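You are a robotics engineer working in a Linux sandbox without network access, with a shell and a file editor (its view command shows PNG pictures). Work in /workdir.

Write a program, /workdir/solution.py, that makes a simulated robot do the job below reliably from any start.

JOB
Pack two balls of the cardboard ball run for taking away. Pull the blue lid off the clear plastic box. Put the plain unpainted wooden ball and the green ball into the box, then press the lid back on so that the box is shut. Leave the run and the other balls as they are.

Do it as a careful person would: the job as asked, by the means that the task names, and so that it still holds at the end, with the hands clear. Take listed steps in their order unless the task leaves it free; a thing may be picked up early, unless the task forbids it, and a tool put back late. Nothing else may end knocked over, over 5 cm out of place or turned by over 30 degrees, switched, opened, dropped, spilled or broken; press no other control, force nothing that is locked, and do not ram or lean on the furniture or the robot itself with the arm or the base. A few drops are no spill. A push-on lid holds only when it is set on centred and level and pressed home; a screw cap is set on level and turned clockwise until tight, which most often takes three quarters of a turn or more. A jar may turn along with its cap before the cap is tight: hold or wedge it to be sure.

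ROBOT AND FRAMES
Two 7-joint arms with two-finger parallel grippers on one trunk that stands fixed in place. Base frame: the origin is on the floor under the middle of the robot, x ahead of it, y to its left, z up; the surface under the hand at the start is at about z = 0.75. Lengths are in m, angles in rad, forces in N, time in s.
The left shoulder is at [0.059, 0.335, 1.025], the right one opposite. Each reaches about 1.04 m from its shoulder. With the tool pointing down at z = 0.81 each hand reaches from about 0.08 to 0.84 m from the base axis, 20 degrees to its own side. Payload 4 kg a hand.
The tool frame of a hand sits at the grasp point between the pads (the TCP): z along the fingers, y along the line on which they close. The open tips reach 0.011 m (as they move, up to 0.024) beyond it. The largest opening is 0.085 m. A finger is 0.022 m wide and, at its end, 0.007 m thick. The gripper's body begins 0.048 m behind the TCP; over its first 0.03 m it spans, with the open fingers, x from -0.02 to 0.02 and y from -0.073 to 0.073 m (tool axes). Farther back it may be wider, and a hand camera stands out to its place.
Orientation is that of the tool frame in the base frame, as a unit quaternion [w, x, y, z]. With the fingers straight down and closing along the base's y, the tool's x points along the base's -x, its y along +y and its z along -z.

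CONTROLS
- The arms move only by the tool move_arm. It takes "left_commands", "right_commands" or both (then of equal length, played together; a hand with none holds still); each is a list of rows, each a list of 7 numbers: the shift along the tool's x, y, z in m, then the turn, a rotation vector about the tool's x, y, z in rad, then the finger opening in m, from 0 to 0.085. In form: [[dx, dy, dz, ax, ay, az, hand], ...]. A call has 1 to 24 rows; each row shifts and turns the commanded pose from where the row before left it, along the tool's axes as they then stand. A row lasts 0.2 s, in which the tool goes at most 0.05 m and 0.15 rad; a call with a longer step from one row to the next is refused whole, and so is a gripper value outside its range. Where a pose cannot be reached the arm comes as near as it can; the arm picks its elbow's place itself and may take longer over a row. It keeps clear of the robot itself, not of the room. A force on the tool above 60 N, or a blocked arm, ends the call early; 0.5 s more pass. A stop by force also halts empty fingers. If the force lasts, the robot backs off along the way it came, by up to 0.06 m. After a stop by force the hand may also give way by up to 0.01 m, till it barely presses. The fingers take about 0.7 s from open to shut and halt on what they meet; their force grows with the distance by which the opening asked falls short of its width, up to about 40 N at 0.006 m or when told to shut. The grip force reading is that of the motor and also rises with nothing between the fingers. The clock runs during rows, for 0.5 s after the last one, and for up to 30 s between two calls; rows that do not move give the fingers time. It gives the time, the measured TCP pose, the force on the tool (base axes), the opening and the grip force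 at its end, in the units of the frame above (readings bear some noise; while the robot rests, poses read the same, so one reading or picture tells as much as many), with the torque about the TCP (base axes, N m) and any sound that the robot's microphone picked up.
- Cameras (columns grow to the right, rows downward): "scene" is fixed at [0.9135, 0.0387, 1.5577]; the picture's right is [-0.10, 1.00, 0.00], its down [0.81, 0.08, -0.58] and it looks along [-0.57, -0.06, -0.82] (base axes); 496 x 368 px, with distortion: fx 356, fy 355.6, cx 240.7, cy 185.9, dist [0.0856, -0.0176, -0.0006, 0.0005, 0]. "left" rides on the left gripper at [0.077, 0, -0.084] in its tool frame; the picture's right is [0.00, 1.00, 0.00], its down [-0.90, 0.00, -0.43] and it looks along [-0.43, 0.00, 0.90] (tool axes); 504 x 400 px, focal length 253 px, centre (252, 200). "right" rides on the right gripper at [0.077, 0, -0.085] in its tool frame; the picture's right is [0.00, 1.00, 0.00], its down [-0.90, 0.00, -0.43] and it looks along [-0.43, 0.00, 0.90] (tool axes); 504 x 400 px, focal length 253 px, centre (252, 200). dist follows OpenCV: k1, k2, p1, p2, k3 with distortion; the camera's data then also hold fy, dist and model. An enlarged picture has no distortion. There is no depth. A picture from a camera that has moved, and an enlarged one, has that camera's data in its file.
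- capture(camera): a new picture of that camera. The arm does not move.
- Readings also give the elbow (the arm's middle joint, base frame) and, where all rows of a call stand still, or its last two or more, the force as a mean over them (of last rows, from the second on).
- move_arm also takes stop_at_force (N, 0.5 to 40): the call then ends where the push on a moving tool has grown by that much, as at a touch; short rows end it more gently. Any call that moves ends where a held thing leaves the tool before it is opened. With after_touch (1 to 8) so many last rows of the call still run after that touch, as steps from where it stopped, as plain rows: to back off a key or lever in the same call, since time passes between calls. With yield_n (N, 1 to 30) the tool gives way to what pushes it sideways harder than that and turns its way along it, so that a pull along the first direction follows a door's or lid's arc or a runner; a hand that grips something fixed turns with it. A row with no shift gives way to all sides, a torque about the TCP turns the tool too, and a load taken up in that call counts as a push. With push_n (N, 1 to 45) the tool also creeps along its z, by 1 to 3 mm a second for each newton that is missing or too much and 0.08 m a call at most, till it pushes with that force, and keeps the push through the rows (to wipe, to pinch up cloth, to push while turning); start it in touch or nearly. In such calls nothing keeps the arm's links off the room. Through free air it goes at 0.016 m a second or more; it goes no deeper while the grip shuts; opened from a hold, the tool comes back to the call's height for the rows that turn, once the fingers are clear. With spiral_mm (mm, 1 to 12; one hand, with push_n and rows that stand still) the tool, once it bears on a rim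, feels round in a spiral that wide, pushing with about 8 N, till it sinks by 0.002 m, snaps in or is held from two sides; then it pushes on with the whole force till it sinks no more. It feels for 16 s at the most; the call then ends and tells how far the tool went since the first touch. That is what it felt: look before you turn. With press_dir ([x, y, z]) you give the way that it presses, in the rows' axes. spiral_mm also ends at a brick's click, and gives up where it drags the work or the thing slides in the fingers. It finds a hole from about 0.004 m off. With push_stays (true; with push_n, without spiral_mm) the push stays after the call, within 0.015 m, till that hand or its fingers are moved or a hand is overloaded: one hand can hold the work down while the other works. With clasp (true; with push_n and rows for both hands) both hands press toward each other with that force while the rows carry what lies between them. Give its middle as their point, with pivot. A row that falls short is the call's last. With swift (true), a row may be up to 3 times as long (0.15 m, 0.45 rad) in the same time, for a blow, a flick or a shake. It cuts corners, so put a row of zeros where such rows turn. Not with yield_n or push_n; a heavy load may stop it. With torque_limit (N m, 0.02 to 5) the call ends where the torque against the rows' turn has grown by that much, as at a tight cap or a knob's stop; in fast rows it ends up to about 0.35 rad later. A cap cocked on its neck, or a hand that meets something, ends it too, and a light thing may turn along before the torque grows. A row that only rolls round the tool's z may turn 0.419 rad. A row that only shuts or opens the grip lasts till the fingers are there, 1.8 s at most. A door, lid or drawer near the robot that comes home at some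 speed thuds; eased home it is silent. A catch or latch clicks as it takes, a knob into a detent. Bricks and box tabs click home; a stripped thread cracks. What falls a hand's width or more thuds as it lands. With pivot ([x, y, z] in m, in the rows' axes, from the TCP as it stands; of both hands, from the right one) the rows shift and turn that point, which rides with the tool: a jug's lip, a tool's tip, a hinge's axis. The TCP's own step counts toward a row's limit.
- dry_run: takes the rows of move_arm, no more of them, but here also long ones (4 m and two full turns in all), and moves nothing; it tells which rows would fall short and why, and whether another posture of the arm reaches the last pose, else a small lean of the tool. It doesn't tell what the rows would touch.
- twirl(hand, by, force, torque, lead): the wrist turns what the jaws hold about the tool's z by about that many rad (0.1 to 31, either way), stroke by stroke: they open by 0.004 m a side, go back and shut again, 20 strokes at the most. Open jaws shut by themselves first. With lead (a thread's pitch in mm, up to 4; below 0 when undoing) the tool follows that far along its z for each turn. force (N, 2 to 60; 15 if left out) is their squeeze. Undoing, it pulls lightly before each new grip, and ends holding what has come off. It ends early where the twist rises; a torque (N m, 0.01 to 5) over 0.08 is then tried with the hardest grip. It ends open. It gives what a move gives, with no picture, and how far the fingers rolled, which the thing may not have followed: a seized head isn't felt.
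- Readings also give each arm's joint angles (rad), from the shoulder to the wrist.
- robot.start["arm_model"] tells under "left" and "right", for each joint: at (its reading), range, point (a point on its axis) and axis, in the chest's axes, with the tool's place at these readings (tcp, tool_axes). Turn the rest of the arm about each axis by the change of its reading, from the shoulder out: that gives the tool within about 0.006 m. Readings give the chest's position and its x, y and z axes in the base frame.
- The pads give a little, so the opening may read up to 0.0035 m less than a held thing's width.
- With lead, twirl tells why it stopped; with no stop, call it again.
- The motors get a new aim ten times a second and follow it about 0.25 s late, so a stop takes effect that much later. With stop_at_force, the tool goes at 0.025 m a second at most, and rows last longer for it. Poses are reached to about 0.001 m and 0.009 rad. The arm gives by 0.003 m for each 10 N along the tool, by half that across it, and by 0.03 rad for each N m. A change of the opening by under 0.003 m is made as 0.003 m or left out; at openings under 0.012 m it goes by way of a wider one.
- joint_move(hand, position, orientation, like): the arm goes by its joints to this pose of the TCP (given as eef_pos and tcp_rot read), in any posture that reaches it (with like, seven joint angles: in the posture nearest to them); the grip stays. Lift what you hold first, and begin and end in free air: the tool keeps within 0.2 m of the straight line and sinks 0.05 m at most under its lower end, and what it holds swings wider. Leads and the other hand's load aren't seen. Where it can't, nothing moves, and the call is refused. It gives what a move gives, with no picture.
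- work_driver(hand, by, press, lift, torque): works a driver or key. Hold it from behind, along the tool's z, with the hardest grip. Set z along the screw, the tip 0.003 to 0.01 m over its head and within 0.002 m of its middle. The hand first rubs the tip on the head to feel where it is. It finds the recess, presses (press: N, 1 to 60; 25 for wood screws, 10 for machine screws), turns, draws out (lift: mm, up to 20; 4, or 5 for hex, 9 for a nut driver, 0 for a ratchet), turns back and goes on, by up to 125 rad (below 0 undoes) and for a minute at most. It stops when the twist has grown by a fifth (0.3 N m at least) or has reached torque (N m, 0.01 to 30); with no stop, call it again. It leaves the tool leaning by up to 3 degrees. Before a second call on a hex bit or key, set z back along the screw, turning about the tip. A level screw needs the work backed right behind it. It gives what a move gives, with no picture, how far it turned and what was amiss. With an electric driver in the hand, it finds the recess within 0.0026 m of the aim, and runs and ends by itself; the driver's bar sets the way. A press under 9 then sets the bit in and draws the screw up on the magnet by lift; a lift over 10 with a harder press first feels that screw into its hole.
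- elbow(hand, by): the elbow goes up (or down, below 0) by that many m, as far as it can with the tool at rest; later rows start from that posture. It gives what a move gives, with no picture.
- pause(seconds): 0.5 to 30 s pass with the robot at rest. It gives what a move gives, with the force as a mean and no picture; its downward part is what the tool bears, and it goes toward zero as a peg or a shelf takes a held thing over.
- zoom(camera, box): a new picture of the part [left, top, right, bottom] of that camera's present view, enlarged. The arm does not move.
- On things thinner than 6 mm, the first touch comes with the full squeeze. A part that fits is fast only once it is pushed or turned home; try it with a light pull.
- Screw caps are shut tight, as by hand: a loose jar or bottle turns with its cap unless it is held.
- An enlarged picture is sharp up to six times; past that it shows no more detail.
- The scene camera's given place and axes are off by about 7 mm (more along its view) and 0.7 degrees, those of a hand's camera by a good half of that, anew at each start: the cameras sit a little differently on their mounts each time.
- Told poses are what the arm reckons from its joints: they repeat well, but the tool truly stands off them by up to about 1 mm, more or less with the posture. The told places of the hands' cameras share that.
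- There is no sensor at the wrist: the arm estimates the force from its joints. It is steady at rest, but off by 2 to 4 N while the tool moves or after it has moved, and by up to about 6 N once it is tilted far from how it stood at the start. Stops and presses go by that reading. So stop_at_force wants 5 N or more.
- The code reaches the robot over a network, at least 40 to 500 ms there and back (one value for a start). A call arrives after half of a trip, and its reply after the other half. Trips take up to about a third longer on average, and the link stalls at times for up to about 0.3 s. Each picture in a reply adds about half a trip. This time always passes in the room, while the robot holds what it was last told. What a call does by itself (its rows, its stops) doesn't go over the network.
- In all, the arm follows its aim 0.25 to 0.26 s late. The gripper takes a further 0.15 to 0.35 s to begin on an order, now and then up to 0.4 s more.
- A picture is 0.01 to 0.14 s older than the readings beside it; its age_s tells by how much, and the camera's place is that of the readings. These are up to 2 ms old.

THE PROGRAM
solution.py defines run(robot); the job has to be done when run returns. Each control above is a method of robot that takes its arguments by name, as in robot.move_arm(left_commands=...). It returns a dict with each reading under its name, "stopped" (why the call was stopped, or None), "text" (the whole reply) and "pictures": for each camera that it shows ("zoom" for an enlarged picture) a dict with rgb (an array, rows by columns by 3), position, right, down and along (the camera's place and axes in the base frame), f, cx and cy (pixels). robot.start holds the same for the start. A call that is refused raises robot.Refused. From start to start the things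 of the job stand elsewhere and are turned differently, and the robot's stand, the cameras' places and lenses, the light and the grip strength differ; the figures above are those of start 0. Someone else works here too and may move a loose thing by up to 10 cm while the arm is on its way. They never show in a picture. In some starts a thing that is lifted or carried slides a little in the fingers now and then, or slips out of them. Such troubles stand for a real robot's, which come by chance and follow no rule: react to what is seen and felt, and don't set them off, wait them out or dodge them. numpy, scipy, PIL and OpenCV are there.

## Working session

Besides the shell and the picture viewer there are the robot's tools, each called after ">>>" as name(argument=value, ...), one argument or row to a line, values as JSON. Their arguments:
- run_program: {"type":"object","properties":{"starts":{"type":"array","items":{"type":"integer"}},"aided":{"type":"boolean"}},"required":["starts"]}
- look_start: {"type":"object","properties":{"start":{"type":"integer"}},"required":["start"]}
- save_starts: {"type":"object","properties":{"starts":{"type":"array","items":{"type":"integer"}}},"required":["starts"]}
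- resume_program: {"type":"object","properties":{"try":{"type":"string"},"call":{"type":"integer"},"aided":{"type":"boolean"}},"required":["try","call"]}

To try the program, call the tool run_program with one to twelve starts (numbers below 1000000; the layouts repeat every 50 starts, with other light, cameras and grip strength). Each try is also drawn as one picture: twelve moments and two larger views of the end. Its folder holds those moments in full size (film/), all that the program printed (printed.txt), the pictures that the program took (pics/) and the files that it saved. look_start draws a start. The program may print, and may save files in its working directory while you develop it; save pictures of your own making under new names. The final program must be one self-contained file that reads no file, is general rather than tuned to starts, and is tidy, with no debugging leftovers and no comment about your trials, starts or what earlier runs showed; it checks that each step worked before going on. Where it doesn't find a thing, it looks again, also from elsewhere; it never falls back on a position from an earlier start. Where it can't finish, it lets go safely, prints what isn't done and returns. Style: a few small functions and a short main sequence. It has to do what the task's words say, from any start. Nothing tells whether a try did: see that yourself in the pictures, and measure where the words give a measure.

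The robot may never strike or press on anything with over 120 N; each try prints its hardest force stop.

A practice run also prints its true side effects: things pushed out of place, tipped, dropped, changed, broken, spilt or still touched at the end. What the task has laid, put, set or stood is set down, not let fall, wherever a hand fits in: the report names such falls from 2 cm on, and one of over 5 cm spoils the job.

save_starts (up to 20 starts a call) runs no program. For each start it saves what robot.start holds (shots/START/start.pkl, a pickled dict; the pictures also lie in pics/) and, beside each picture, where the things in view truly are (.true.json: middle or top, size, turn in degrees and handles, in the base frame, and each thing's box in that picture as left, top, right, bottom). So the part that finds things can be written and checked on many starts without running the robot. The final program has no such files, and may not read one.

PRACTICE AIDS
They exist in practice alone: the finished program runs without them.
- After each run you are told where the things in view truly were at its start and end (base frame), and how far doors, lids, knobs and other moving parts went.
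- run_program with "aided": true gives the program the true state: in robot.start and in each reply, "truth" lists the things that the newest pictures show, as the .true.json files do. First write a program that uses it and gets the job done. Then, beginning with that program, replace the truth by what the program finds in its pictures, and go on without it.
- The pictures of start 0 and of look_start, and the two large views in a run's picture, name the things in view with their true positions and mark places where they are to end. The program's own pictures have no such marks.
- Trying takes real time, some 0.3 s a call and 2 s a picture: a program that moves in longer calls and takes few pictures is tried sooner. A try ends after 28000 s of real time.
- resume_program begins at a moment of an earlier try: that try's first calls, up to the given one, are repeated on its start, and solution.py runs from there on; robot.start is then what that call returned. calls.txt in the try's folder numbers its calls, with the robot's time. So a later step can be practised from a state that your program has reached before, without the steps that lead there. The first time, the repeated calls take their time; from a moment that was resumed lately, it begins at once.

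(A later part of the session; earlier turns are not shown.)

>>> run_program(
  starts=[2,5,8,13,14,23],
  aided=true,
)

```text
start 2: the program ran to its end; ended at 137 s after 112 calls; force stops 0; side effects: stock box is still touched; stock box/cap is still touched; picture: runs/014_start2/film.png
truly, at the start (base frame, m): stock box middle [0.45, -0.1, 0.78], turned -90.0 degrees; wooden ball middle [0.724, 0.007, 0.778], turned -90.0 degrees; green ball middle [0.48, 0.244, 0.759], turned 170.0 degrees; lid middle [0.45, -0.1, 0.809], turned -90.0 degrees; space key middle [0.625, 0.304, 0.854], slid to -0.0 (shut 0.0, open 0.002); alt key middle [0.589, 0.356, 0.854], slid to -0.0 (shut 0.0, open 0.002); fn key middle [0.577, 0.373, 0.854], slid to -0.0 (shut 0.0, open 0.002); ctrl key middle [0.565, 0.39, 0.854], slid to -0.0 (shut 0.0, open 0.002); left arrow key middle [0.661, 0.253, 0.854], slid to -0.0 (shut 0.0, open 0.002); V key middle [0.633, 0.333, 0.854], slid to -0.0 (shut 0.0, open 0.002); C key middle [0.623, 0.346, 0.854], slid to -0.0 (shut 0.0, open 0.002); B key middle [0.642, 0.319, 0.854], slid to -0.0 (shut 0.0, open 0.002); up arrow key middle [0.673, 0.236, 0.854], slid to -0.0 (shut 0.0, open 0.002); X key middle [0.613, 0.36, 0.854], slid to -0.0 (shut 0.0, open 0.002); N key middle [0.652, 0.306, 0.854], slid to -0.0 (shut 0.0, open 0.002); Z key middle [0.604, 0.374, 0.854], slid to -0.0 (shut 0.0, open 0.002)
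truly, at the end (base frame, m): stock box middle [0.451, -0.099, 0.78], turned -90.0 degrees; wooden ball middle [0.452, -0.072, 0.763], turned -72.0 degrees; green ball middle [0.451, -0.111, 0.763], turned 169.0 degrees; lid middle [0.329, -0.06, 0.771], turned -89.0 degrees; craft stick middle [0.495, -0.5, 0.751], turned -78.0 degrees; cardboard ball run middle [0.807, -0.219, 0.855], turned -90.0 degrees; carrying handle middle [0.627, 0.242, 0.793], turned to 0.0 degrees (shut 0.0, open 90.0); right arrow key middle [0.696, 0.202, 0.854], slid to -0.0 (shut 0.0, open 0.002); down arrow key middle [0.685, 0.219, 0.854], slid to -0.0 (shut 0.0, open 0.002)
truly, parts that move: space key slides from 0 (shut) to 2 (open) mm: -0 at the start, -0 to -0 on the way, -0 at the end; alt key slides from 0 (shut) to 2 (open) mm: -0 at the start, -0 to -0 on the way, -0 at the end; fn key slides from 0 (shut) to 2 (open) mm: -0 at the start, -0 to -0 on the way, -0 at the end; ctrl key slides from 0 (shut) to 2 (open) mm: -0 at the start, -0 to -0 on the way, -0 at the end; left arrow key slides from 0 (shut) to 2 (open) mm: -0 at the start, -0 to -0 on the way, -0 at the end; V key slides from 0 (shut) to 2 (open) mm: -0 at the start, -0 to -0 on the way, -0 at the end; C key slides from 0 (shut) to 2 (open) mm: -0 at the start, -0 to -0 on the way, -0 at the end; B key slides from 0 (shut) to 2 (open) mm: -0 at the start, -0 to -0 on the way, -0 at the end
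wooden ball [0.451, -0.072, 0.854] -72.0 60
  #70 PIC left left
  #71 t=86.3 l [0.4506, -0.0735, 0.7953] F=[0, -2, 2] w=0.0188   
  #72 t=88.6 l [0.4503, -0.0734, 0.7799] F=[0, -1, 2] w=0.0188 {'stop_at_force': 6} row 8 (left hand): the force on the tool changed by as much as was asked; the c 
  #73 t=89.8 l [0.4502, -0.0737, 0.7799] F=[1, -1, 1] w=0.0284   
  #74 t=91.4 l [0.4509, -0.0726, 0.87] F=[1, 0, 1] w=0.0284   
      TRUE wooden ball [0.452, -0.072, 0.763] -72.0 61
  #76 PIC left left
  #78 PIC right right
  #79 t=96.7 l [0.4795, 0.2437, 0.9459] F=[0, -1, 1] w=0.0344   
  #81 PIC left left
  #82 t=99.3 l [0.4804, 0.2439, 0.8452] F=[-1, -1, 1] w=0.0344   
  #84 PIC left left
  #85 PIC left zoom
TILT 0.0 [0.48  0.244 0.759]
  #86 t=101.9 l [0.4797, 0.2433, 0.7994] F=[1, -1, 1] w=0.0344   
  #87 t=104.5 l [0.4809, 0.2446, 0.7726] F=[1, -2, 3] w=0.0344 {'stop_at_force': 6}  
BALL in tool [ 0.0009 -0.0006  0.0136]
  #88 t=105.9 l [0.4811, 0.2435, 0.7737] F=[2, -3, 6] w=0.0188   
  #89 t=107.3 l [0.4799, 0.2447, 0.8464] F=[1, -1, 1] w=0.0188   
      TRUE green ball [0.479, 0.246, 0.832] 169.0 3
  #91 PIC left left
  #92 t=112.3 l [0.4506, -0.1127, 0.8687] F=[1, -2, 0] w=0.0188   
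      TRUE green ball [0.45, -0.112, 0.855] 169.0 3
  #94 PIC left left
  #95 t=115.1 l [0.4513, -0.1128, 0.7951] F=[0, -1, 0] w=0.0188   
  #96 t=117.5 l [0.4507, -0.1126, 0.7774] F=[-1, -2, 2] w=0.0188 {'stop_at_force': 6} row 9 (left hand): the force on the tool changed by as much as was asked; the c 
  #97 t=118.9 l [0.4507, -0.1126, 0.7774] F=[0, -2, 1] w=0.0284   
  #98 t=120.5 l [0.4507, -0.1128, 0.87] F=[1, -2, 1] w=0.0284   
      TRUE green ball [0.451, -0.112, 0.763] 169.0 3
  #100 PIC left left
  #102 PIC right right
  #103 t=126.8 l [0.2831, -0.0393, 0.9174] F=[2, -2, 0] w=0.0284   
  #105 PIC left left
PARKED [ 3.2660e-01 -6.0300e-02  7.7700e-01  5.0000e-03  6.0000e-04  1.5741e+00] 1.0
  #106 t=129.6 l [0.283, -0.0572, 0.8087] F=[2, -2, 0] w=0.0284   
  #107 t=131.6 l [0.2836, -0.0575, 0.796] F=[1, -2, 2] w=0.0284 {'stop_at_force': 6} row 6 (left hand): the force on the tool changed by as much as was asked; the c 
  #108 t=132.4 l [0.2836, -0.0573, 0.7966] F=[1, -2, 1] w=0.0284   
  #109 t=133.2 l [0.2836, -0.0575, 0.7967] F=[1, -2, 1] w=0.0284   
  #110 t=134.0 l [0.2837, -0.0575, 0.7979] F=[0, -2, 0] w=0.0284   
  #111 t=135.3 l [0.2837, -0.0576, 0.7979] F=[0, -2, 0] w=0.0164   
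  #112 t=136.7 l [0.2837, -0.0576, 0.7982] F=[0, -2, 1] w=0.0000   
TROUBLE no rim

start 5: the program ran to its end; ended at 181 s after 137 calls; force stops 0; side effects: none; picture: runs/014_start5/film.png
truly, at the start (base frame, m): stock box middle [0.45, -0.15, 0.78], turned -90.0 degrees; wooden ball middle [0.724, -0.043, 0.778], turned -90.0 degrees; green ball middle [0.55, -0.028, 0.759], turned -47.0 degrees; lid middle [0.45, -0.15, 0.809], turned -90.0 degrees; space key middle [0.625, 0.254, 0.854], slid to -0.0 (shut 0.0, open 0.002); left arrow key middle [0.661, 0.203, 0.854], slid to -0.0 (shut 0.0, open 0.002); alt key middle [0.589, 0.306, 0.854], slid to -0.0 (shut 0.0, open 0.002); up arrow key middle [0.673, 0.186, 0.854], slid to -0.0 (shut 0.0, open 0.002); fn key middle [0.577, 0.323, 0.854], slid to -0.0 (shut 0.0, open 0.002); B key middle [0.642, 0.269, 0.854], slid to -0.0 (shut 0.0, open 0.002); down arrow key middle [0.684, 0.169, 0.854], slid to -0.0 (shut 0.0, open 0.002); N key middle [0.652, 0.256, 0.854], slid to -0.0 (shut 0.0, open 0.002); V key middle [0.633, 0.283, 0.854], slid to -0.0 (shut 0.0, open 0.002); ctrl key middle [0.565, 0.34, 0.854], slid to -0.0 (shut 0.0, open 0.002); M key middle [0.661, 0.242, 0.854], slid to -0.0 (shut 0.0, open 0.002); C key middle [0.623, 0.296, 0.854], slid to -0.0 (shut 0.0, open 0.002)
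truly, at the end (base frame, m): stock box middle [0.45, -0.149, 0.78], turned -90.0 degrees; wooden ball middle [0.452, -0.121, 0.763], turned -66.0 degrees; green ball middle [0.448, -0.162, 0.763], turned -47.0 degrees; lid middle [0.45, -0.149, 0.809], turned -90.0 degrees; craft stick middle [0.495, -0.55, 0.751], turned -78.0 degrees; cardboard ball run middle [0.808, -0.27, 0.855], turned -90.0 degrees; right arrow key middle [0.696, 0.152, 0.854], slid to -0.0 (shut 0.0, open 0.002); down arrow key middle [0.684, 0.169, 0.854], slid to -0.0 (shut 0.0, open 0.002); carrying handle middle [0.627, 0.192, 0.793], turned to 0.0 degrees (shut 0.0, open 90.0); up arrow key middle [0.673, 0.186, 0.854], slid to -0.0 (shut 0.0, open 0.002); left arrow key middle [0.661, 0.203, 0.854], slid to -0.0 (shut 0.0, open 0.002); right shift key middle [0.708, 0.175, 0.854], slid to -0.0 (shut 0.0, open 0.002); slash key middle [0.69, 0.201, 0.854], slid to -0.0 (shut 0.0, open 0.002); full stop key middle [0.68, 0.215, 0.854], slid to -0.0 (shut 0.0, open 0.002); enter key middle [0.729, 0.185, 0.854], slid to -0.0 (shut 0.0, open 0.002); comma key middle [0.671, 0.228, 0.854], slid to -0.0 (shut 0.0, open 0.002)
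truly, parts that move: space key slides from 0 (shut) to 2 (open) mm: -0 at the start, -0 to -0 on the way, -0 at the end; left arrow key slides from 0 (shut) to 2 (open) mm: -0 at the start, -0 to -0 on the way, -0 at the end; alt key slides from 0 (shut) to 2 (open) mm: -0 at the start, -0 to -0 on the way, -0 at the end; up arrow key slides from 0 (shut) to 2 (open) mm: -0 at the start, -0 to -0 on the way, -0 at the end; fn key slides from 0 (shut) to 2 (open) mm: -0 at the start, -0 to -0 on the way, -0 at the end; B key slides from 0 (shut) to 2 (open) mm: -0 at the start, -0 to -0 on the way, -0 at the end; down arrow key slides from 0 (shut) to 2 (open) mm: -0 at the start, -0 to -0 on the way, -0 at the end; N key slides from 0 (shut) to 2 (open) mm: -0 at the start, -0 to -0 on the way, -0 at the end
 left left
  #102 PIC right right
  #103 t=136.1 l [0.2831, -0.0872, 0.9171] F=[-1, 1, -2] w=0.0285   
  #105 PIC left left
PARKED [ 0.3256 -0.1071  0.776  -0.0094 -0.0051  1.5532] 0.975
  #106 t=139.3 l [0.2825, -0.1028, 0.8086] F=[-1, 0, 0] w=0.0285   
  #107 t=141.5 l [0.2821, -0.1038, 0.7969] F=[-1, 1, 0] w=0.0285 {'stop_at_force': 6} row 7 (left hand): the force on the tool changed by as much as was asked; the c 
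  #108 t=142.4 l [0.2825, -0.1037, 0.7979] F=[0, 0, -1] w=0.0285   
  #109 t=143.7 l [0.2825, -0.1035, 0.7977] F=[0, 1, -1] w=0.0163   
  #110 t=145.1 l [0.2824, -0.1035, 0.7978] F=[0, 1, -1] w=0.0120   
  #111 t=146.6 l [0.2822, -0.1036, 0.8669] F=[-2, 1, -2] w=0.0120   
  #112 t=148.7 l [0.4076, -0.1446, 0.8674] F=[-2, 0, 0] w=0.0120   
  #113 t=149.7 l [0.4082, -0.1454, 0.8535] F=[-1, 0, -1] w=0.0120   
      TRUE lid [0.451, -0.151, 0.825] -91.0 1
  #115 PIC right right
HOVER [  0.8  -0.8  15.6 -15.6  -2.1  -9.6] 0.49375
  #116 t=152.2 l [0.4074, -0.1455, 0.8523] F=[-2, 0, 0] w=0.0120   
      TRUE lid [0.449, -0.15, 0.823] -90.0 0
  #118 PIC right right
HOVER [-0.3 -0.1 13.3  0.8  0.2  4.9] 0.50625
  #119 t=156.7 l [0.4067, -0.1461, 0.8423] F=[0, 2, 1] w=0.0120 {'stop_at_force': 6} row 10 (left hand): the force on the tool changed by as much as was asked; the  
      TRUE lid [0.45, -0.149, 0.813] -90.0 3
  #121 PIC right right
SET [ -0.5   0.1   3.3 -32.6 -30.5   5.8] 0.0019000000000000128
  #122 t=159.6 l [0.4072, -0.1452, 0.842] F=[-1, 2, -2] w=0.0259   
  #123 t=160.8 l [0.4074, -0.1456, 0.8623] F=[-1, 1, -2] w=0.0259   
      TRUE lid [0.449, -0.149, 0.811] -90.0 0
  #125 PIC right right
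FREE [-0.3  0.3  1.2  1.3 -0.2  2.8]
  #126 t=164.0 l [0.449, -0.146, 0.8495] F=[-1, -1, -1] w=0.0000   
  #127 t=166.8 l [0.4505, -0.147, 0.8394] F=[0, 2, 0] w=0.0000 {'stop_at_force': 6} row 9 (left hand): the force on the tool changed by as much as was asked; the c 
  #128 t=169.5 l [0.4505, -0.1474, 0.8377] F=[-5, 7, 25] w=0.0000 {'push_n': 25}  ['heard: snap']
  #129 t=171.0 l [0.4502, -0.1466, 0.8822] F=[-1, 1, -1] w=0.0000   
  #130 t=171.9 l [0.4504, -0.1471, 0.8987] F=[0, 0, 0] w=0.0000   
      TRUE lid [0.45, -0.149, 0.809] -90.0 0
  #132 PIC right right
SHUT [-0.1  0.3 -0.1  0.2 -0.   3.2] heard: popheard: snap
  #133 t=174.9 r [0.4496, -0.2026, 0.7724] F=[-3, 2, -3] w=0.0851   
  #134 t=176.9 r [0.4474, -0.2814, 0.7718] F=[-1, 2, -3] w=0.0851   
  #135 t=179.0 r [0.4465, -0.2814, 0.8999] F=[-2, 1, -2] w=0.0851   
  #137 PIC right right

start 8: the program ran to its end; ended at 151 s after 114 calls; force stops 0; side effects: stock box is still touched; picture: runs/014_start8/film.png
truly, at the start (base frame, m): stock box middle [0.45, -0.15, 0.78], turned -90.0 degrees; wooden ball middle [0.724, -0.043, 0.778], turned -90.0 degrees; green ball middle [0.54, -0.133, 0.759], turned 178.0 degrees; lid middle [0.45, -0.15, 0.809], turned -90.0 degrees; left arrow key middle [0.661, 0.203, 0.854], slid to -0.0 (shut 0.0, open 0.002); space key middle [0.625, 0.254, 0.854], slid to -0.0 (shut 0.0, open 0.002); up arrow key middle [0.673, 0.186, 0.854], slid to -0.0 (shut 0.0, open 0.002); craft stick middle [0.495, -0.55, 0.751], turned -78.0 degrees; down arrow key middle [0.684, 0.169, 0.854], slid to -0.0 (shut 0.0, open 0.002); carrying handle middle [0.627, 0.192, 0.793], turned to 0.0 degrees (shut 0.0, open 90.0); right arrow key middle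 [0.696, 0.152, 0.854], slid to -0.0 (shut 0.0, open 0.002); alt key middle [0.589, 0.306, 0.854], slid to -0.0 (shut 0.0, open 0.002); fn key middle [0.577, 0.323, 0.854], slid to -0.0 (shut 0.0, open 0.002); M key middle [0.661, 0.242, 0.854], slid to -0.0 (shut 0.0, open 0.002); comma key middle [0.671, 0.228, 0.854], slid to -0.0 (shut 0.0, open 0.002); N key middle [0.652, 0.256, 0.854], slid to -0.0 (shut 0.0, open 0.002)
truly, at the end (base frame, m): stock box middle [0.449, -0.149, 0.78], turned -90.0 degrees; wooden ball middle [0.452, -0.122, 0.764], turned -68.0 degrees; green ball middle [0.452, -0.162, 0.764], turned 179.0 degrees; lid middle [0.351, -0.102, 0.768], turned -94.0 degrees; cardboard ball run middle [0.808, -0.27, 0.855], turned -90.0 degrees; carrying handle middle [0.627, 0.192, 0.793], turned to 0.0 degrees (shut 0.0, open 90.0); right arrow key middle [0.696, 0.152, 0.854], slid to -0.0 (shut 0.0, open 0.002); down arrow key middle [0.684, 0.169, 0.854], slid to -0.0 (shut 0.0, open 0.002); up arrow key middle [0.673, 0.186, 0.854], slid to -0.0 (shut 0.0, open 0.002); left arrow key middle [0.661, 0.203, 0.854], slid to -0.0 (shut 0.0, open 0.002); right shift key middle [0.708, 0.175, 0.854], slid to -0.0 (shut 0.0, open 0.002); slash key middle [0.69, 0.201, 0.854], slid to -0.0 (shut 0.0, open 0.002)
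truly, parts that move: left arrow key slides from 0 (shut) to 2 (open) mm: -0 at the start, -0 to -0 on the way, -0 at the end; space key slides from 0 (shut) to 2 (open) mm: -0 at the start, -0 to -0 on the way, -0 at the end; up arrow key slides from 0 (shut) to 2 (open) mm: -0 at the start, -0 to -0 on the way, -0 at the end; down arrow key slides from 0 (shut) to 2 (open) mm: -0 at the start, -0 to -0 on the way, -0 at the end; carrying handle turns from 0 (shut) to 90 (open) degrees: 0 at the start, 0 to 0 on the way, 0 at the end; right arrow key slides from 0 (shut) to 2 (open) mm: -0 at the start, -0 to -0 on the way, -0 at the end; alt key slides from 0 (shut) to 2 (open) mm: -0 at the start, -0 to -0 on the way, -0 at the end; fn key slides from 0 (shut) to 2 (open) mm: -0 at the start, -0 to -0 on the way, -0 at the end
 F=[1, -2, -1] w=0.0276   
      TRUE wooden ball [0.452, -0.122, 0.764] -68.0 73
  #75 PIC left left
  #77 PIC right right
  #78 t=105.1 l [0.5405, -0.1327, 0.9447] F=[0, 0, 0] w=0.0336   
  #80 PIC left left
  #81 t=108.0 l [0.54, -0.1336, 0.8455] F=[0, -2, 0] w=0.0336   
  #83 PIC left left
  #84 PIC left zoom
TILT 0.0 [ 0.54  -0.133  0.759]
  #85 t=111.9 l [0.54, -0.1328, 0.7976] F=[2, 0, 1] w=0.0336   
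  #86 t=112.8 l [0.5399, -0.1326, 0.7997] F=[3, -1, 0] w=0.0336   
  #87 t=115.8 l [0.5399, -0.1329, 0.7729] F=[0, 0, 1] w=0.0336 {'stop_at_force': 6} row 10 (left hand): the force on the tool changed by as much as was asked; the  
CORNER [ 0.5289 -0.1329  0.7497]
  #88 t=116.8 l [0.5398, -0.1333, 0.774] F=[2, -2, 2] w=0.0336   
BALL in tool [-0.0002  0.0003  0.015 ]
  #89 t=118.3 l [0.5398, -0.1334, 0.7742] F=[3, -2, 2] w=0.0189   
  #90 t=119.9 l [0.5393, -0.1331, 0.849] F=[2, -1, -1] w=0.0189   
      TRUE green ball [0.54, -0.134, 0.834] 179.0 1
  #92 PIC left left
  #93 t=122.9 l [0.4516, -0.1602, 0.8709] F=[0, -2, -1] w=0.0189   
      TRUE green ball [0.452, -0.161, 0.856] 179.0 2
  #95 PIC left left
  #96 t=126.7 l [0.4515, -0.1603, 0.7959] F=[0, -2, 0] w=0.0189   
  #97 t=129.0 l [0.4518, -0.1608, 0.7783] F=[1, -1, 2] w=0.0189 {'stop_at_force': 6} row 8 (left hand): the force on the tool changed by as much as was asked; the c 
  #98 t=130.3 l [0.4517, -0.1608, 0.7782] F=[0, -1, 1] w=0.0281   
  #99 t=132.1 l [0.4513, -0.1605, 0.8705] F=[0, 0, 2] w=0.0281   
      TRUE green ball [0.452, -0.162, 0.764] 179.0 2
  #101 PIC left left
  #103 PIC right right
  #104 t=138.6 l [0.2827, -0.0892, 0.9166] F=[2, 0, -1] w=0.0281   
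  #106 PIC left left
PARKED [ 3.5860e-01 -1.0130e-01  7.7600e-01 -4.0000e-04 -1.3100e-02  1.5554e+00] 0.975
  #107 t=141.6 l [0.3161, -0.098, 0.8091] F=[2, -2, 0] w=0.0281   
  #108 t=142.5 l [0.3154, -0.0979, 0.8075] F=[2, -1, 0] w=0.0281   
  #109 t=144.5 l [0.3154, -0.0966, 0.7964] F=[0, -1, 0] w=0.0281 {'stop_at_force': 6} row 6 (left hand): the force on the tool changed by as much as was asked; the c 
  #110 t=145.4 l [0.3155, -0.0968, 0.7974] F=[2, -2, 0] w=0.0281   
  #111 t=146.7 l [0.3155, -0.0968, 0.7975] F=[2, -2, 0] w=0.0161   
  #112 t=148.0 l [0.3155, -0.0968, 0.7975] F=[2, -2, 0] w=0.0120   
  #113 t=149.4 l [0.3152, -0.0976, 0.8657] F=[0, 0, -1] w=0.0000  row 4 (left hand): the held thing left the tool; the commanded pose is now the  
  #114 t=151.3 l [0.4084, -0.1448, 0.8663] F=[1, 0, 0] w=0.0000   
TROUBLE lost

start 13: the program ran to its end; ended at 12 s after 8 calls; force stops 0; side effects: none; picture: runs/014_start13/film.png
truly, at the start (base frame, m): stock box middle [0.45, -0.15, 0.78], turned -90.0 degrees; wooden ball middle [0.724, -0.043, 0.778], turned -90.0 degrees; green ball middle [0.601, -0.159, 0.759], turned -118.0 degrees; lid middle [0.45, -0.15, 0.809], turned -90.0 degrees; space key middle [0.625, 0.254, 0.854], slid to -0.0 (shut 0.0, open 0.002); left arrow key middle [0.661, 0.203, 0.854], slid to -0.0 (shut 0.0, open 0.002); up arrow key middle [0.673, 0.186, 0.854], slid to -0.0 (shut 0.0, open 0.002); alt key middle [0.589, 0.306, 0.854], slid to -0.0 (shut 0.0, open 0.002); down arrow key middle [0.684, 0.169, 0.854], slid to -0.0 (shut 0.0, open 0.002); fn key middle [0.577, 0.323, 0.854], slid to -0.0 (shut 0.0, open 0.002); N key middle [0.652, 0.256, 0.854], slid to -0.0 (shut 0.0, open 0.002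); M key middle [0.661, 0.242, 0.854], slid to -0.0 (shut 0.0, open 0.002); B key middle [0.642, 0.269, 0.854], slid to -0.0 (shut 0.0, open 0.002); comma key middle [0.671, 0.228, 0.854], slid to -0.0 (shut 0.0, open 0.002); right arrow key middle [0.696, 0.152, 0.854], slid to -0.0 (shut 0.0, open 0.002); V key middle [0.633, 0.283, 0.854], slid to -0.0 (shut 0.0, open 0.002)
truly, at the end (base frame, m): stock box middle [0.45, -0.15, 0.78], turned -90.0 degrees; wooden ball middle [0.724, -0.043, 0.778], turned -90.0 degrees; green ball middle [0.601, -0.159, 0.759], turned -118.0 degrees; lid middle [0.45, -0.15, 0.809], turned -90.0 degrees; ctrl key middle [0.565, 0.34, 0.854], slid to -0.0 (shut 0.0, open 0.002); fn key middle [0.577, 0.323, 0.854], slid to -0.0 (shut 0.0, open 0.002); alt key middle [0.589, 0.306, 0.854], slid to -0.0 (shut 0.0, open 0.002); left shift key middle [0.588, 0.346, 0.854], slid to -0.0 (shut 0.0, open 0.002); Z key middle [0.604, 0.324, 0.854], slid to -0.0 (shut 0.0, open 0.002); X key middle [0.613, 0.31, 0.854], slid to -0.0 (shut 0.0, open 0.002); space key middle [0.625, 0.254, 0.854], slid to -0.0 (shut 0.0, open 0.002); C key middle [0.623, 0.296, 0.854], slid to -0.0 (shut 0.0, open 0.002); V key middle [0.633, 0.283, 0.854], slid to -0.0 (shut 0.0, open 0.002); caps key middle [0.604, 0.362, 0.854], slid to -0.0 (shut 0.0, open 0.002); A key middle [0.618, 0.344, 0.854], slid to -0.0 (shut 0.0, open 0.002); B key middle [0.642, 0.269, 0.854], slid to -0.0 (shut 0.0, open 0.002)
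truly, parts that move: space key slides from 0 (shut) to 2 (open) mm: -0 at the start, -0 to -0 on the way, -0 at the end; left arrow key slides from 0 (shut) to 2 (open) mm: -0 at the start, -0 to -0 on the way, -0 at the end; up arrow key slides from 0 (shut) to 2 (open) mm: -0 at the start, -0 to -0 on the way, -0 at the end; alt key slides from 0 (shut) to 2 (open) mm: -0 at the start, -0 to -0 on the way, -0 at the end; down arrow key slides from 0 (shut) to 2 (open) mm: -0 at the start, -0 to -0 on the way, -0 at the end; fn key slides from 0 (shut) to 2 (open) mm: -0 at the start, -0 to -0 on the way, -0 at the end; N key slides from 0 (shut) to 2 (open) mm: -0 at the start, -0 to -0 on the way, -0 at the end; M key slides from 0 (shut) to 2 (open) mm: -0 at the start, -0 to -0 on the way, -0 at the end
      TRUE stock box [0.45, -0.15, 0.78] -90.0 0
      TRUE wooden ball [0.724, -0.043, 0.778] -90.0 61
      TRUE green ball [0.601, -0.159, 0.759] -118.0 0
      TRUE lid [0.45, -0.15, 0.809] -90.0 0
right [ 0.44968107 -0.14717537  0.8177      0.          0.          1.57190622]
  #1 t=1.6 l [0.449, 0.2506, 1.0497] F=[-1, 0, 1] w=0.0851   
  #2 t=3.9 r [0.469, -0.1469, 0.9478] F=[0, 0, 0] w=0.0851   
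  #4 PIC right right
  #5 t=8.4 r [0.4597, -0.1611, 0.9472] F=[1, 2, 1] w=0.0851   
  #6 t=9.5 r [0.4594, -0.1618, 0.9475] F=[1, 2, 2] w=0.0851   
  #7 t=10.6 r [0.4584, -0.1628, 0.9473] F=[1, 2, 1] w=0.0851   
  #8 t=11.8 r [0.4581, -0.1637, 0.9474] F=[1, 2, 1] w=0.0851   
TROUBLE the right hand did not get to [ 0.449 -0.177  0.948]

start 14: the program ran to its end; ended at 132 s after 110 calls; force stops 0; side effects: stock box is still touched; picture: runs/014_start14/film.png
truly, at the start (base frame, m): stock box middle [0.45, -0.05, 0.78], turned -90.0 degrees; wooden ball middle [0.724, 0.057, 0.778], turned -90.0 degrees; green ball middle [0.638, -0.01, 0.759], turned -114.0 degrees; lid middle [0.45, -0.05, 0.809], turned -90.0 degrees; cardboard ball run middle [0.807, -0.169, 0.855], turned -90.0 degrees; craft stick middle [0.495, -0.45, 0.751], turned -78.0 degrees; up arrow key middle [0.673, 0.286, 0.854], slid to -0.0 (shut 0.0, open 0.002); left arrow key middle [0.661, 0.303, 0.854], slid to -0.0 (shut 0.0, open 0.002); down arrow key middle [0.685, 0.269, 0.854], slid to -0.0 (shut 0.0, open 0.002); right arrow key middle [0.696, 0.252, 0.854], slid to -0.0 (shut 0.0, open 0.002); space key middle [0.625, 0.354, 0.854], slid to -0.0 (shut 0.0, open 0.002); slash key middle [0.69, 0.301, 0.854], slid to -0.0 (shut 0.0, open 0.002); full stop key middle [0.68, 0.315, 0.854], slid to -0.0 (shut 0.0, open 0.002); comma key middle [0.671, 0.328, 0.854], slid to -0.0 (shut 0.0, open 0.002); right shift key middle [0.708, 0.275, 0.854], slid to -0.0 (shut 0.0, open 0.002); M key middle [0.661, 0.342, 0.854], slid to -0.0 (shut 0.0, open 0.002)
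truly, at the end (base frame, m): stock box middle [0.45, -0.05, 0.78], turned -90.0 degrees; wooden ball middle [0.452, -0.022, 0.763], turned -73.0 degrees; green ball middle [0.451, -0.062, 0.763], turned -84.0 degrees; lid middle [0.321, -0.007, 0.768], turned -90.0 degrees; craft stick middle [0.495, -0.45, 0.751], turned -78.0 degrees; cardboard ball run middle [0.807, -0.17, 0.855], turned -90.0 degrees; carrying handle middle [0.627, 0.292, 0.793], turned to 0.0 degrees (shut 0.0, open 90.0); right arrow key middle [0.696, 0.252, 0.854], slid to -0.0 (shut 0.0, open 0.002); down arrow key middle [0.685, 0.269, 0.854], slid to -0.0 (shut 0.0, open 0.002)
truly, parts that move: up arrow key slides from 0 (shut) to 2 (open) mm: -0 at the start, -0 to -0 on the way, -0 at the end; left arrow key slides from 0 (shut) to 2 (open) mm: -0 at the start, -0 to -0 on the way, -0 at the end; down arrow key slides from 0 (shut) to 2 (open) mm: -0 at the start, -0 to -0 on the way, -0 at the end; right arrow key slides from 0 (shut) to 2 (open) mm: -0 at the start, -0 to -0 on the way, -0 at the end; space key slides from 0 (shut) to 2 (open) mm: -0 at the start, -0 to -0 on the way, -0 at the end; slash key slides from 0 (shut) to 2 (open) mm: -0 at the start, -0 to -0 on the way, -0 at the end; full stop key slides from 0 (shut) to 2 (open) mm: -0 at the start, -0 to -0 on the way, -0 at the end; comma key slides from 0 (shut) to 2 (open) mm: -0 at the start, -0 to -0 on the way, -0 at the end
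 (left hand): the force on the tool changed by as much as was asked; the c 
  #70 t=86.8 l [0.4505, -0.0227, 0.7805] F=[-2, -2, -1] w=0.0272   
  #71 t=88.4 l [0.4514, -0.0218, 0.8699] F=[-1, 1, 0] w=0.0276   
      TRUE wooden ball [0.452, -0.022, 0.763] -73.0 49
  #73 PIC left left
  #75 PIC right right
  #76 t=92.7 l [0.639, -0.0092, 0.9447] F=[-1, 0, 0] w=0.0336   
  #78 PIC left left
  #79 t=95.1 l [0.6376, -0.0101, 0.8447] F=[-1, 0, -1] w=0.0336   
  #81 PIC left left
  #82 PIC left zoom
TILT 0.0 [ 0.638 -0.01   0.759]
  #83 t=97.5 l [0.6384, -0.0097, 0.7986] F=[-1, -1, 0] w=0.0336   
  #84 t=100.1 l [0.6382, -0.0099, 0.7731] F=[-1, 2, 4] w=0.0336 {'stop_at_force': 6}  
BALL in tool [ 0.00012062 -0.00018828  0.0141    ]
  #85 t=101.9 l [0.6386, -0.0105, 0.7738] F=[-1, 0, 5] w=0.0188   
  #86 t=103.3 l [0.638, -0.0098, 0.8458] F=[-1, -2, -1] w=0.0188   
  #87 t=104.1 l [0.6381, -0.0107, 0.8493] F=[-1, 0, 0] w=0.0188   
      TRUE green ball [0.638, -0.01, 0.836] -115.0 1
  #89 PIC left left
  #90 t=107.6 l [0.4512, -0.0625, 0.8702] F=[0, 0, 0] w=0.0188   
      TRUE green ball [0.451, -0.062, 0.86] -84.0 0
  #92 PIC left left
  #93 t=110.3 l [0.4505, -0.0632, 0.7945] F=[-2, 0, 2] w=0.0188   
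  #94 t=112.8 l [0.4516, -0.0626, 0.7781] F=[-2, 2, 0] w=0.0188 {'stop_at_force': 6} row 9 (left hand): the force on the tool changed by as much as was asked; the c 
  #95 t=114.0 l [0.4516, -0.0626, 0.7781] F=[-2, 1, 0] w=0.0284   
  #96 t=115.5 l [0.4512, -0.0623, 0.8703] F=[-1, -1, 0] w=0.0284   
      TRUE green ball [0.451, -0.062, 0.763] -84.0 1
  #98 PIC left left
  #100 PIC right right
  #101 t=121.5 l [0.2831, 0.0104, 0.9166] F=[0, 1, -1] w=0.0284   
  #103 PIC left left
PARKED [ 3.2610e-01 -9.7000e-03  7.7690e-01 -3.0000e-04 -5.9000e-03  1.5679e+00] 1.0
  #104 t=124.1 l [0.2824, -0.0055, 0.8081] F=[-2, 0, 0] w=0.0284   
  #105 t=124.9 l [0.2833, -0.0072, 0.8096] F=[-2, 0, 0] w=0.0284   
  #106 t=127.1 l [0.2838, -0.0067, 0.7964] F=[0, 0, 2] w=0.0284 {'stop_at_force': 6} row 7 (left hand): the force on the tool changed by as much as was asked; the c 
  #107 t=127.9 l [0.2838, -0.0068, 0.7975] F=[0, -1, 0] w=0.0284   
  #108 t=129.1 l [0.2838, -0.0068, 0.7976] F=[0, -1, 0] w=0.0164   
  #109 t=130.5 l [0.2838, -0.0069, 0.7976] F=[-1, -1, 2] w=0.0120   
  #110 t=131.6 l [0.2842, -0.007, 0.8547] F=[-1, -1, 0] w=0.0000  row 4 (left hand): the held thing left the tool; the commanded pose is now the  
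TROUBLE the left hand did not get to [ 0.284 -0.007  0.867]

start 23: the program ran to its end; ended at 213 s after 142 calls; force stops 0; side effects: none; picture: runs/014_start23/film.png
truly, at the start (base frame, m): stock box middle [0.45, -0.05, 0.78], turned -90.0 degrees; wooden ball middle [0.724, 0.058, 0.778], turned -90.0 degrees; green ball middle [0.468, 0.327, 0.759], turned 119.0 degrees; lid middle [0.45, -0.05, 0.809], turned -90.0 degrees; space key middle [0.625, 0.355, 0.854], slid to -0.0 (shut 0.0, open 0.002); alt key middle [0.589, 0.406, 0.854], slid to -0.0 (shut 0.0, open 0.002); left arrow key middle [0.661, 0.303, 0.854], slid to -0.0 (shut 0.0, open 0.002); fn key middle [0.577, 0.423, 0.854], slid to -0.0 (shut 0.0, open 0.002); up arrow key middle [0.673, 0.286, 0.854], slid to -0.0 (shut 0.0, open 0.002); ctrl key middle [0.565, 0.44, 0.854], slid to -0.0 (shut 0.0, open 0.002); down arrow key middle [0.684, 0.269, 0.854], slid to -0.0 (shut 0.0, open 0.002); B key middle [0.642, 0.369, 0.854], slid to -0.0 (shut 0.0, open 0.002); V key middle [0.632, 0.383, 0.854], slid to -0.0 (shut 0.0, open 0.002); N key middle [0.652, 0.356, 0.854], slid to -0.0 (shut 0.0, open 0.002); C key middle [0.623, 0.397, 0.854], slid to -0.0 (shut 0.0, open 0.002); M key middle [0.661, 0.342, 0.854], slid to -0.0 (shut 0.0, open 0.002)
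truly, at the end (base frame, m): stock box middle [0.45, -0.049, 0.78], turned -90.0 degrees; wooden ball middle [0.453, -0.022, 0.763], turned -76.0 degrees; green ball middle [0.449, -0.062, 0.763], turned 119.0 degrees; lid middle [0.45, -0.049, 0.811], turned -90.0 degrees; craft stick middle [0.495, -0.45, 0.751], turned -78.0 degrees; cardboard ball run middle [0.808, -0.17, 0.855], turned -90.0 degrees; right arrow key middle [0.696, 0.252, 0.854], slid to -0.0 (shut 0.0, open 0.002); down arrow key middle [0.684, 0.269, 0.854], slid to -0.0 (shut 0.0, open 0.002); carrying handle middle [0.627, 0.292, 0.793], turned to 0.0 degrees (shut 0.0, open 90.0); up arrow key middle [0.673, 0.286, 0.854], slid to -0.0 (shut 0.0, open 0.002); left arrow key middle [0.661, 0.303, 0.854], slid to -0.0 (shut 0.0, open 0.002); right shift key middle [0.708, 0.275, 0.854], slid to -0.0 (shut 0.0, open 0.002); slash key middle [0.69, 0.301, 0.854], slid to -0.0 (shut 0.0, open 0.002); full stop key middle [0.68, 0.315, 0.854], slid to -0.0 (shut 0.0, open 0.002); enter key middle [0.729, 0.285, 0.854], slid to -0.0 (shut 0.0, open 0.002); comma key middle [0.671, 0.328, 0.854], slid to -0.0 (shut 0.0, open 0.002)
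truly, parts that move: space key slides from 0 (shut) to 2 (open) mm: -0 at the start, -0 to -0 on the way, -0 at the end; alt key slides from 0 (shut) to 2 (open) mm: -0 at the start, -0 to -0 on the way, -0 at the end; left arrow key slides from 0 (shut) to 2 (open) mm: -0 at the start, -0 to -0 on the way, -0 at the end; fn key slides from 0 (shut) to 2 (open) mm: -0 at the start, -0 to -0 on the way, -0 at the end; up arrow key slides from 0 (shut) to 2 (open) mm: -0 at the start, -0 to -0 on the way, -0 at the end; ctrl key slides from 0 (shut) to 2 (open) mm: -0 at the start, -0 to -0 on the way, -0 at the end; down arrow key slides from 0 (shut) to 2 (open) mm: -0 at the start, -0 to -0 on the way, -0 at the end; B key slides from 0 (shut) to 2 (open) mm: -0 at the start, -0 to -0 on the way, -0 at the end
2] F=[0, -1, 0] w=0.0281   
  #106 t=163.1 l [0.2833, -0.0047, 0.7965] F=[0, -2, 1] w=0.0281 {'stop_at_force': 6} row 6 (left hand): the force on the tool changed by as much as was asked; the c 
  #107 t=164.2 l [0.2834, -0.0047, 0.7977] F=[0, -1, 0] w=0.0281   
  #108 t=165.8 l [0.283, -0.0046, 0.7975] F=[1, -1, 0] w=0.0160   
  #109 t=167.5 l [0.283, -0.0045, 0.7974] F=[1, -1, 0] w=0.0122   
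  #110 t=169.2 l [0.2822, -0.0043, 0.8669] F=[0, -2, -1] w=0.0122   
  #111 t=171.4 l [0.408, -0.0459, 0.8671] F=[0, -2, 0] w=0.0122   
  #112 t=172.5 l [0.4062, -0.0473, 0.8551] F=[0, -2, 4] w=0.0122   
  #113 t=173.6 l [0.4062, -0.0473, 0.8541] F=[-2, -2, 6] w=0.0122   
  #114 t=174.6 l [0.408, -0.0444, 0.8486] F=[1, -1, 1] w=0.0122   
  #115 t=175.7 l [0.4065, -0.0462, 0.8527] F=[0, -1, 0] w=0.0122   
      TRUE lid [0.449, -0.05, 0.825] -90.0 2
  #117 PIC right right
HOVER [ -0.9  -0.7  15.4 -23.1 -27.7   4.3] 0.5625
  #118 t=178.7 l [0.4087, -0.0455, 0.8524] F=[1, 0, 0] w=0.0122   
      TRUE lid [0.451, -0.051, 0.824] -90.0 0
  #120 PIC right right
HOVER [ 0.6 -0.8 14.2 -3.3  4.  -4.2] 0.5875
  #121 t=181.9 l [0.4074, -0.0442, 0.8519] F=[1, -2, 0] w=0.0122   
  #123 PIC right right
HOVER [-0.4 -0.1 14.3  1.  -1.7 -3.5] 0.58125
  #124 t=186.8 l [0.4079, -0.045, 0.8395] F=[0, -1, 2] w=0.0122 {'stop_at_force': 6} row 10 (left hand): the force on the tool changed by as much as was asked; the  
      TRUE lid [0.45, -0.05, 0.811] -90.0 0
  #126 PIC right right
SET [ 0.1 -0.1  1.2 -0.3 -0.9 -4.3] 0.0008000000000000229
  #127 t=190.2 l [0.4078, -0.0449, 0.8396] F=[0, -1, 0] w=0.0255   ['heard: snap']
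  #128 t=191.4 l [0.4081, -0.0452, 0.8616] F=[-1, -1, 0] w=0.0255   
  #130 PIC right right
FREE [ 0.3  0.1  1.3 -0.  -0.6 -0.9]
  #131 t=195.2 l [0.4499, -0.046, 0.85] F=[0, -1, 1] w=0.0000   
  #132 t=197.8 l [0.4499, -0.0462, 0.839] F=[0, -2, 2] w=0.0000 {'stop_at_force': 6} row 9 (left hand): the force on the tool changed by as much as was asked; the c 
  #133 t=200.7 l [0.4503, -0.0467, 0.8385] F=[-5, 4, 25] w=0.0000 {'push_n': 25}  
  #134 t=202.3 l [0.4497, -0.0468, 0.886] F=[0, -1, 0] w=0.0000   
  #135 t=203.4 l [0.4509, -0.0465, 0.8998] F=[0, -1, 0] w=0.0000   
  #137 PIC right right
SHUT [ 0.2  0.2  1.2 -0.5  0.  -0.5] heard: popheard: snap
  #138 t=206.8 r [0.45, -0.1028, 0.7722] F=[2, -1, 0] w=0.0851   
  #139 t=208.9 r [0.4483, -0.1817, 0.7721] F=[0, 1, -1] w=0.0851   
  #140 t=211.1 r [0.4482, -0.182, 0.9006] F=[2, 1, -1] w=0.0851   
  #142 PIC right right
```

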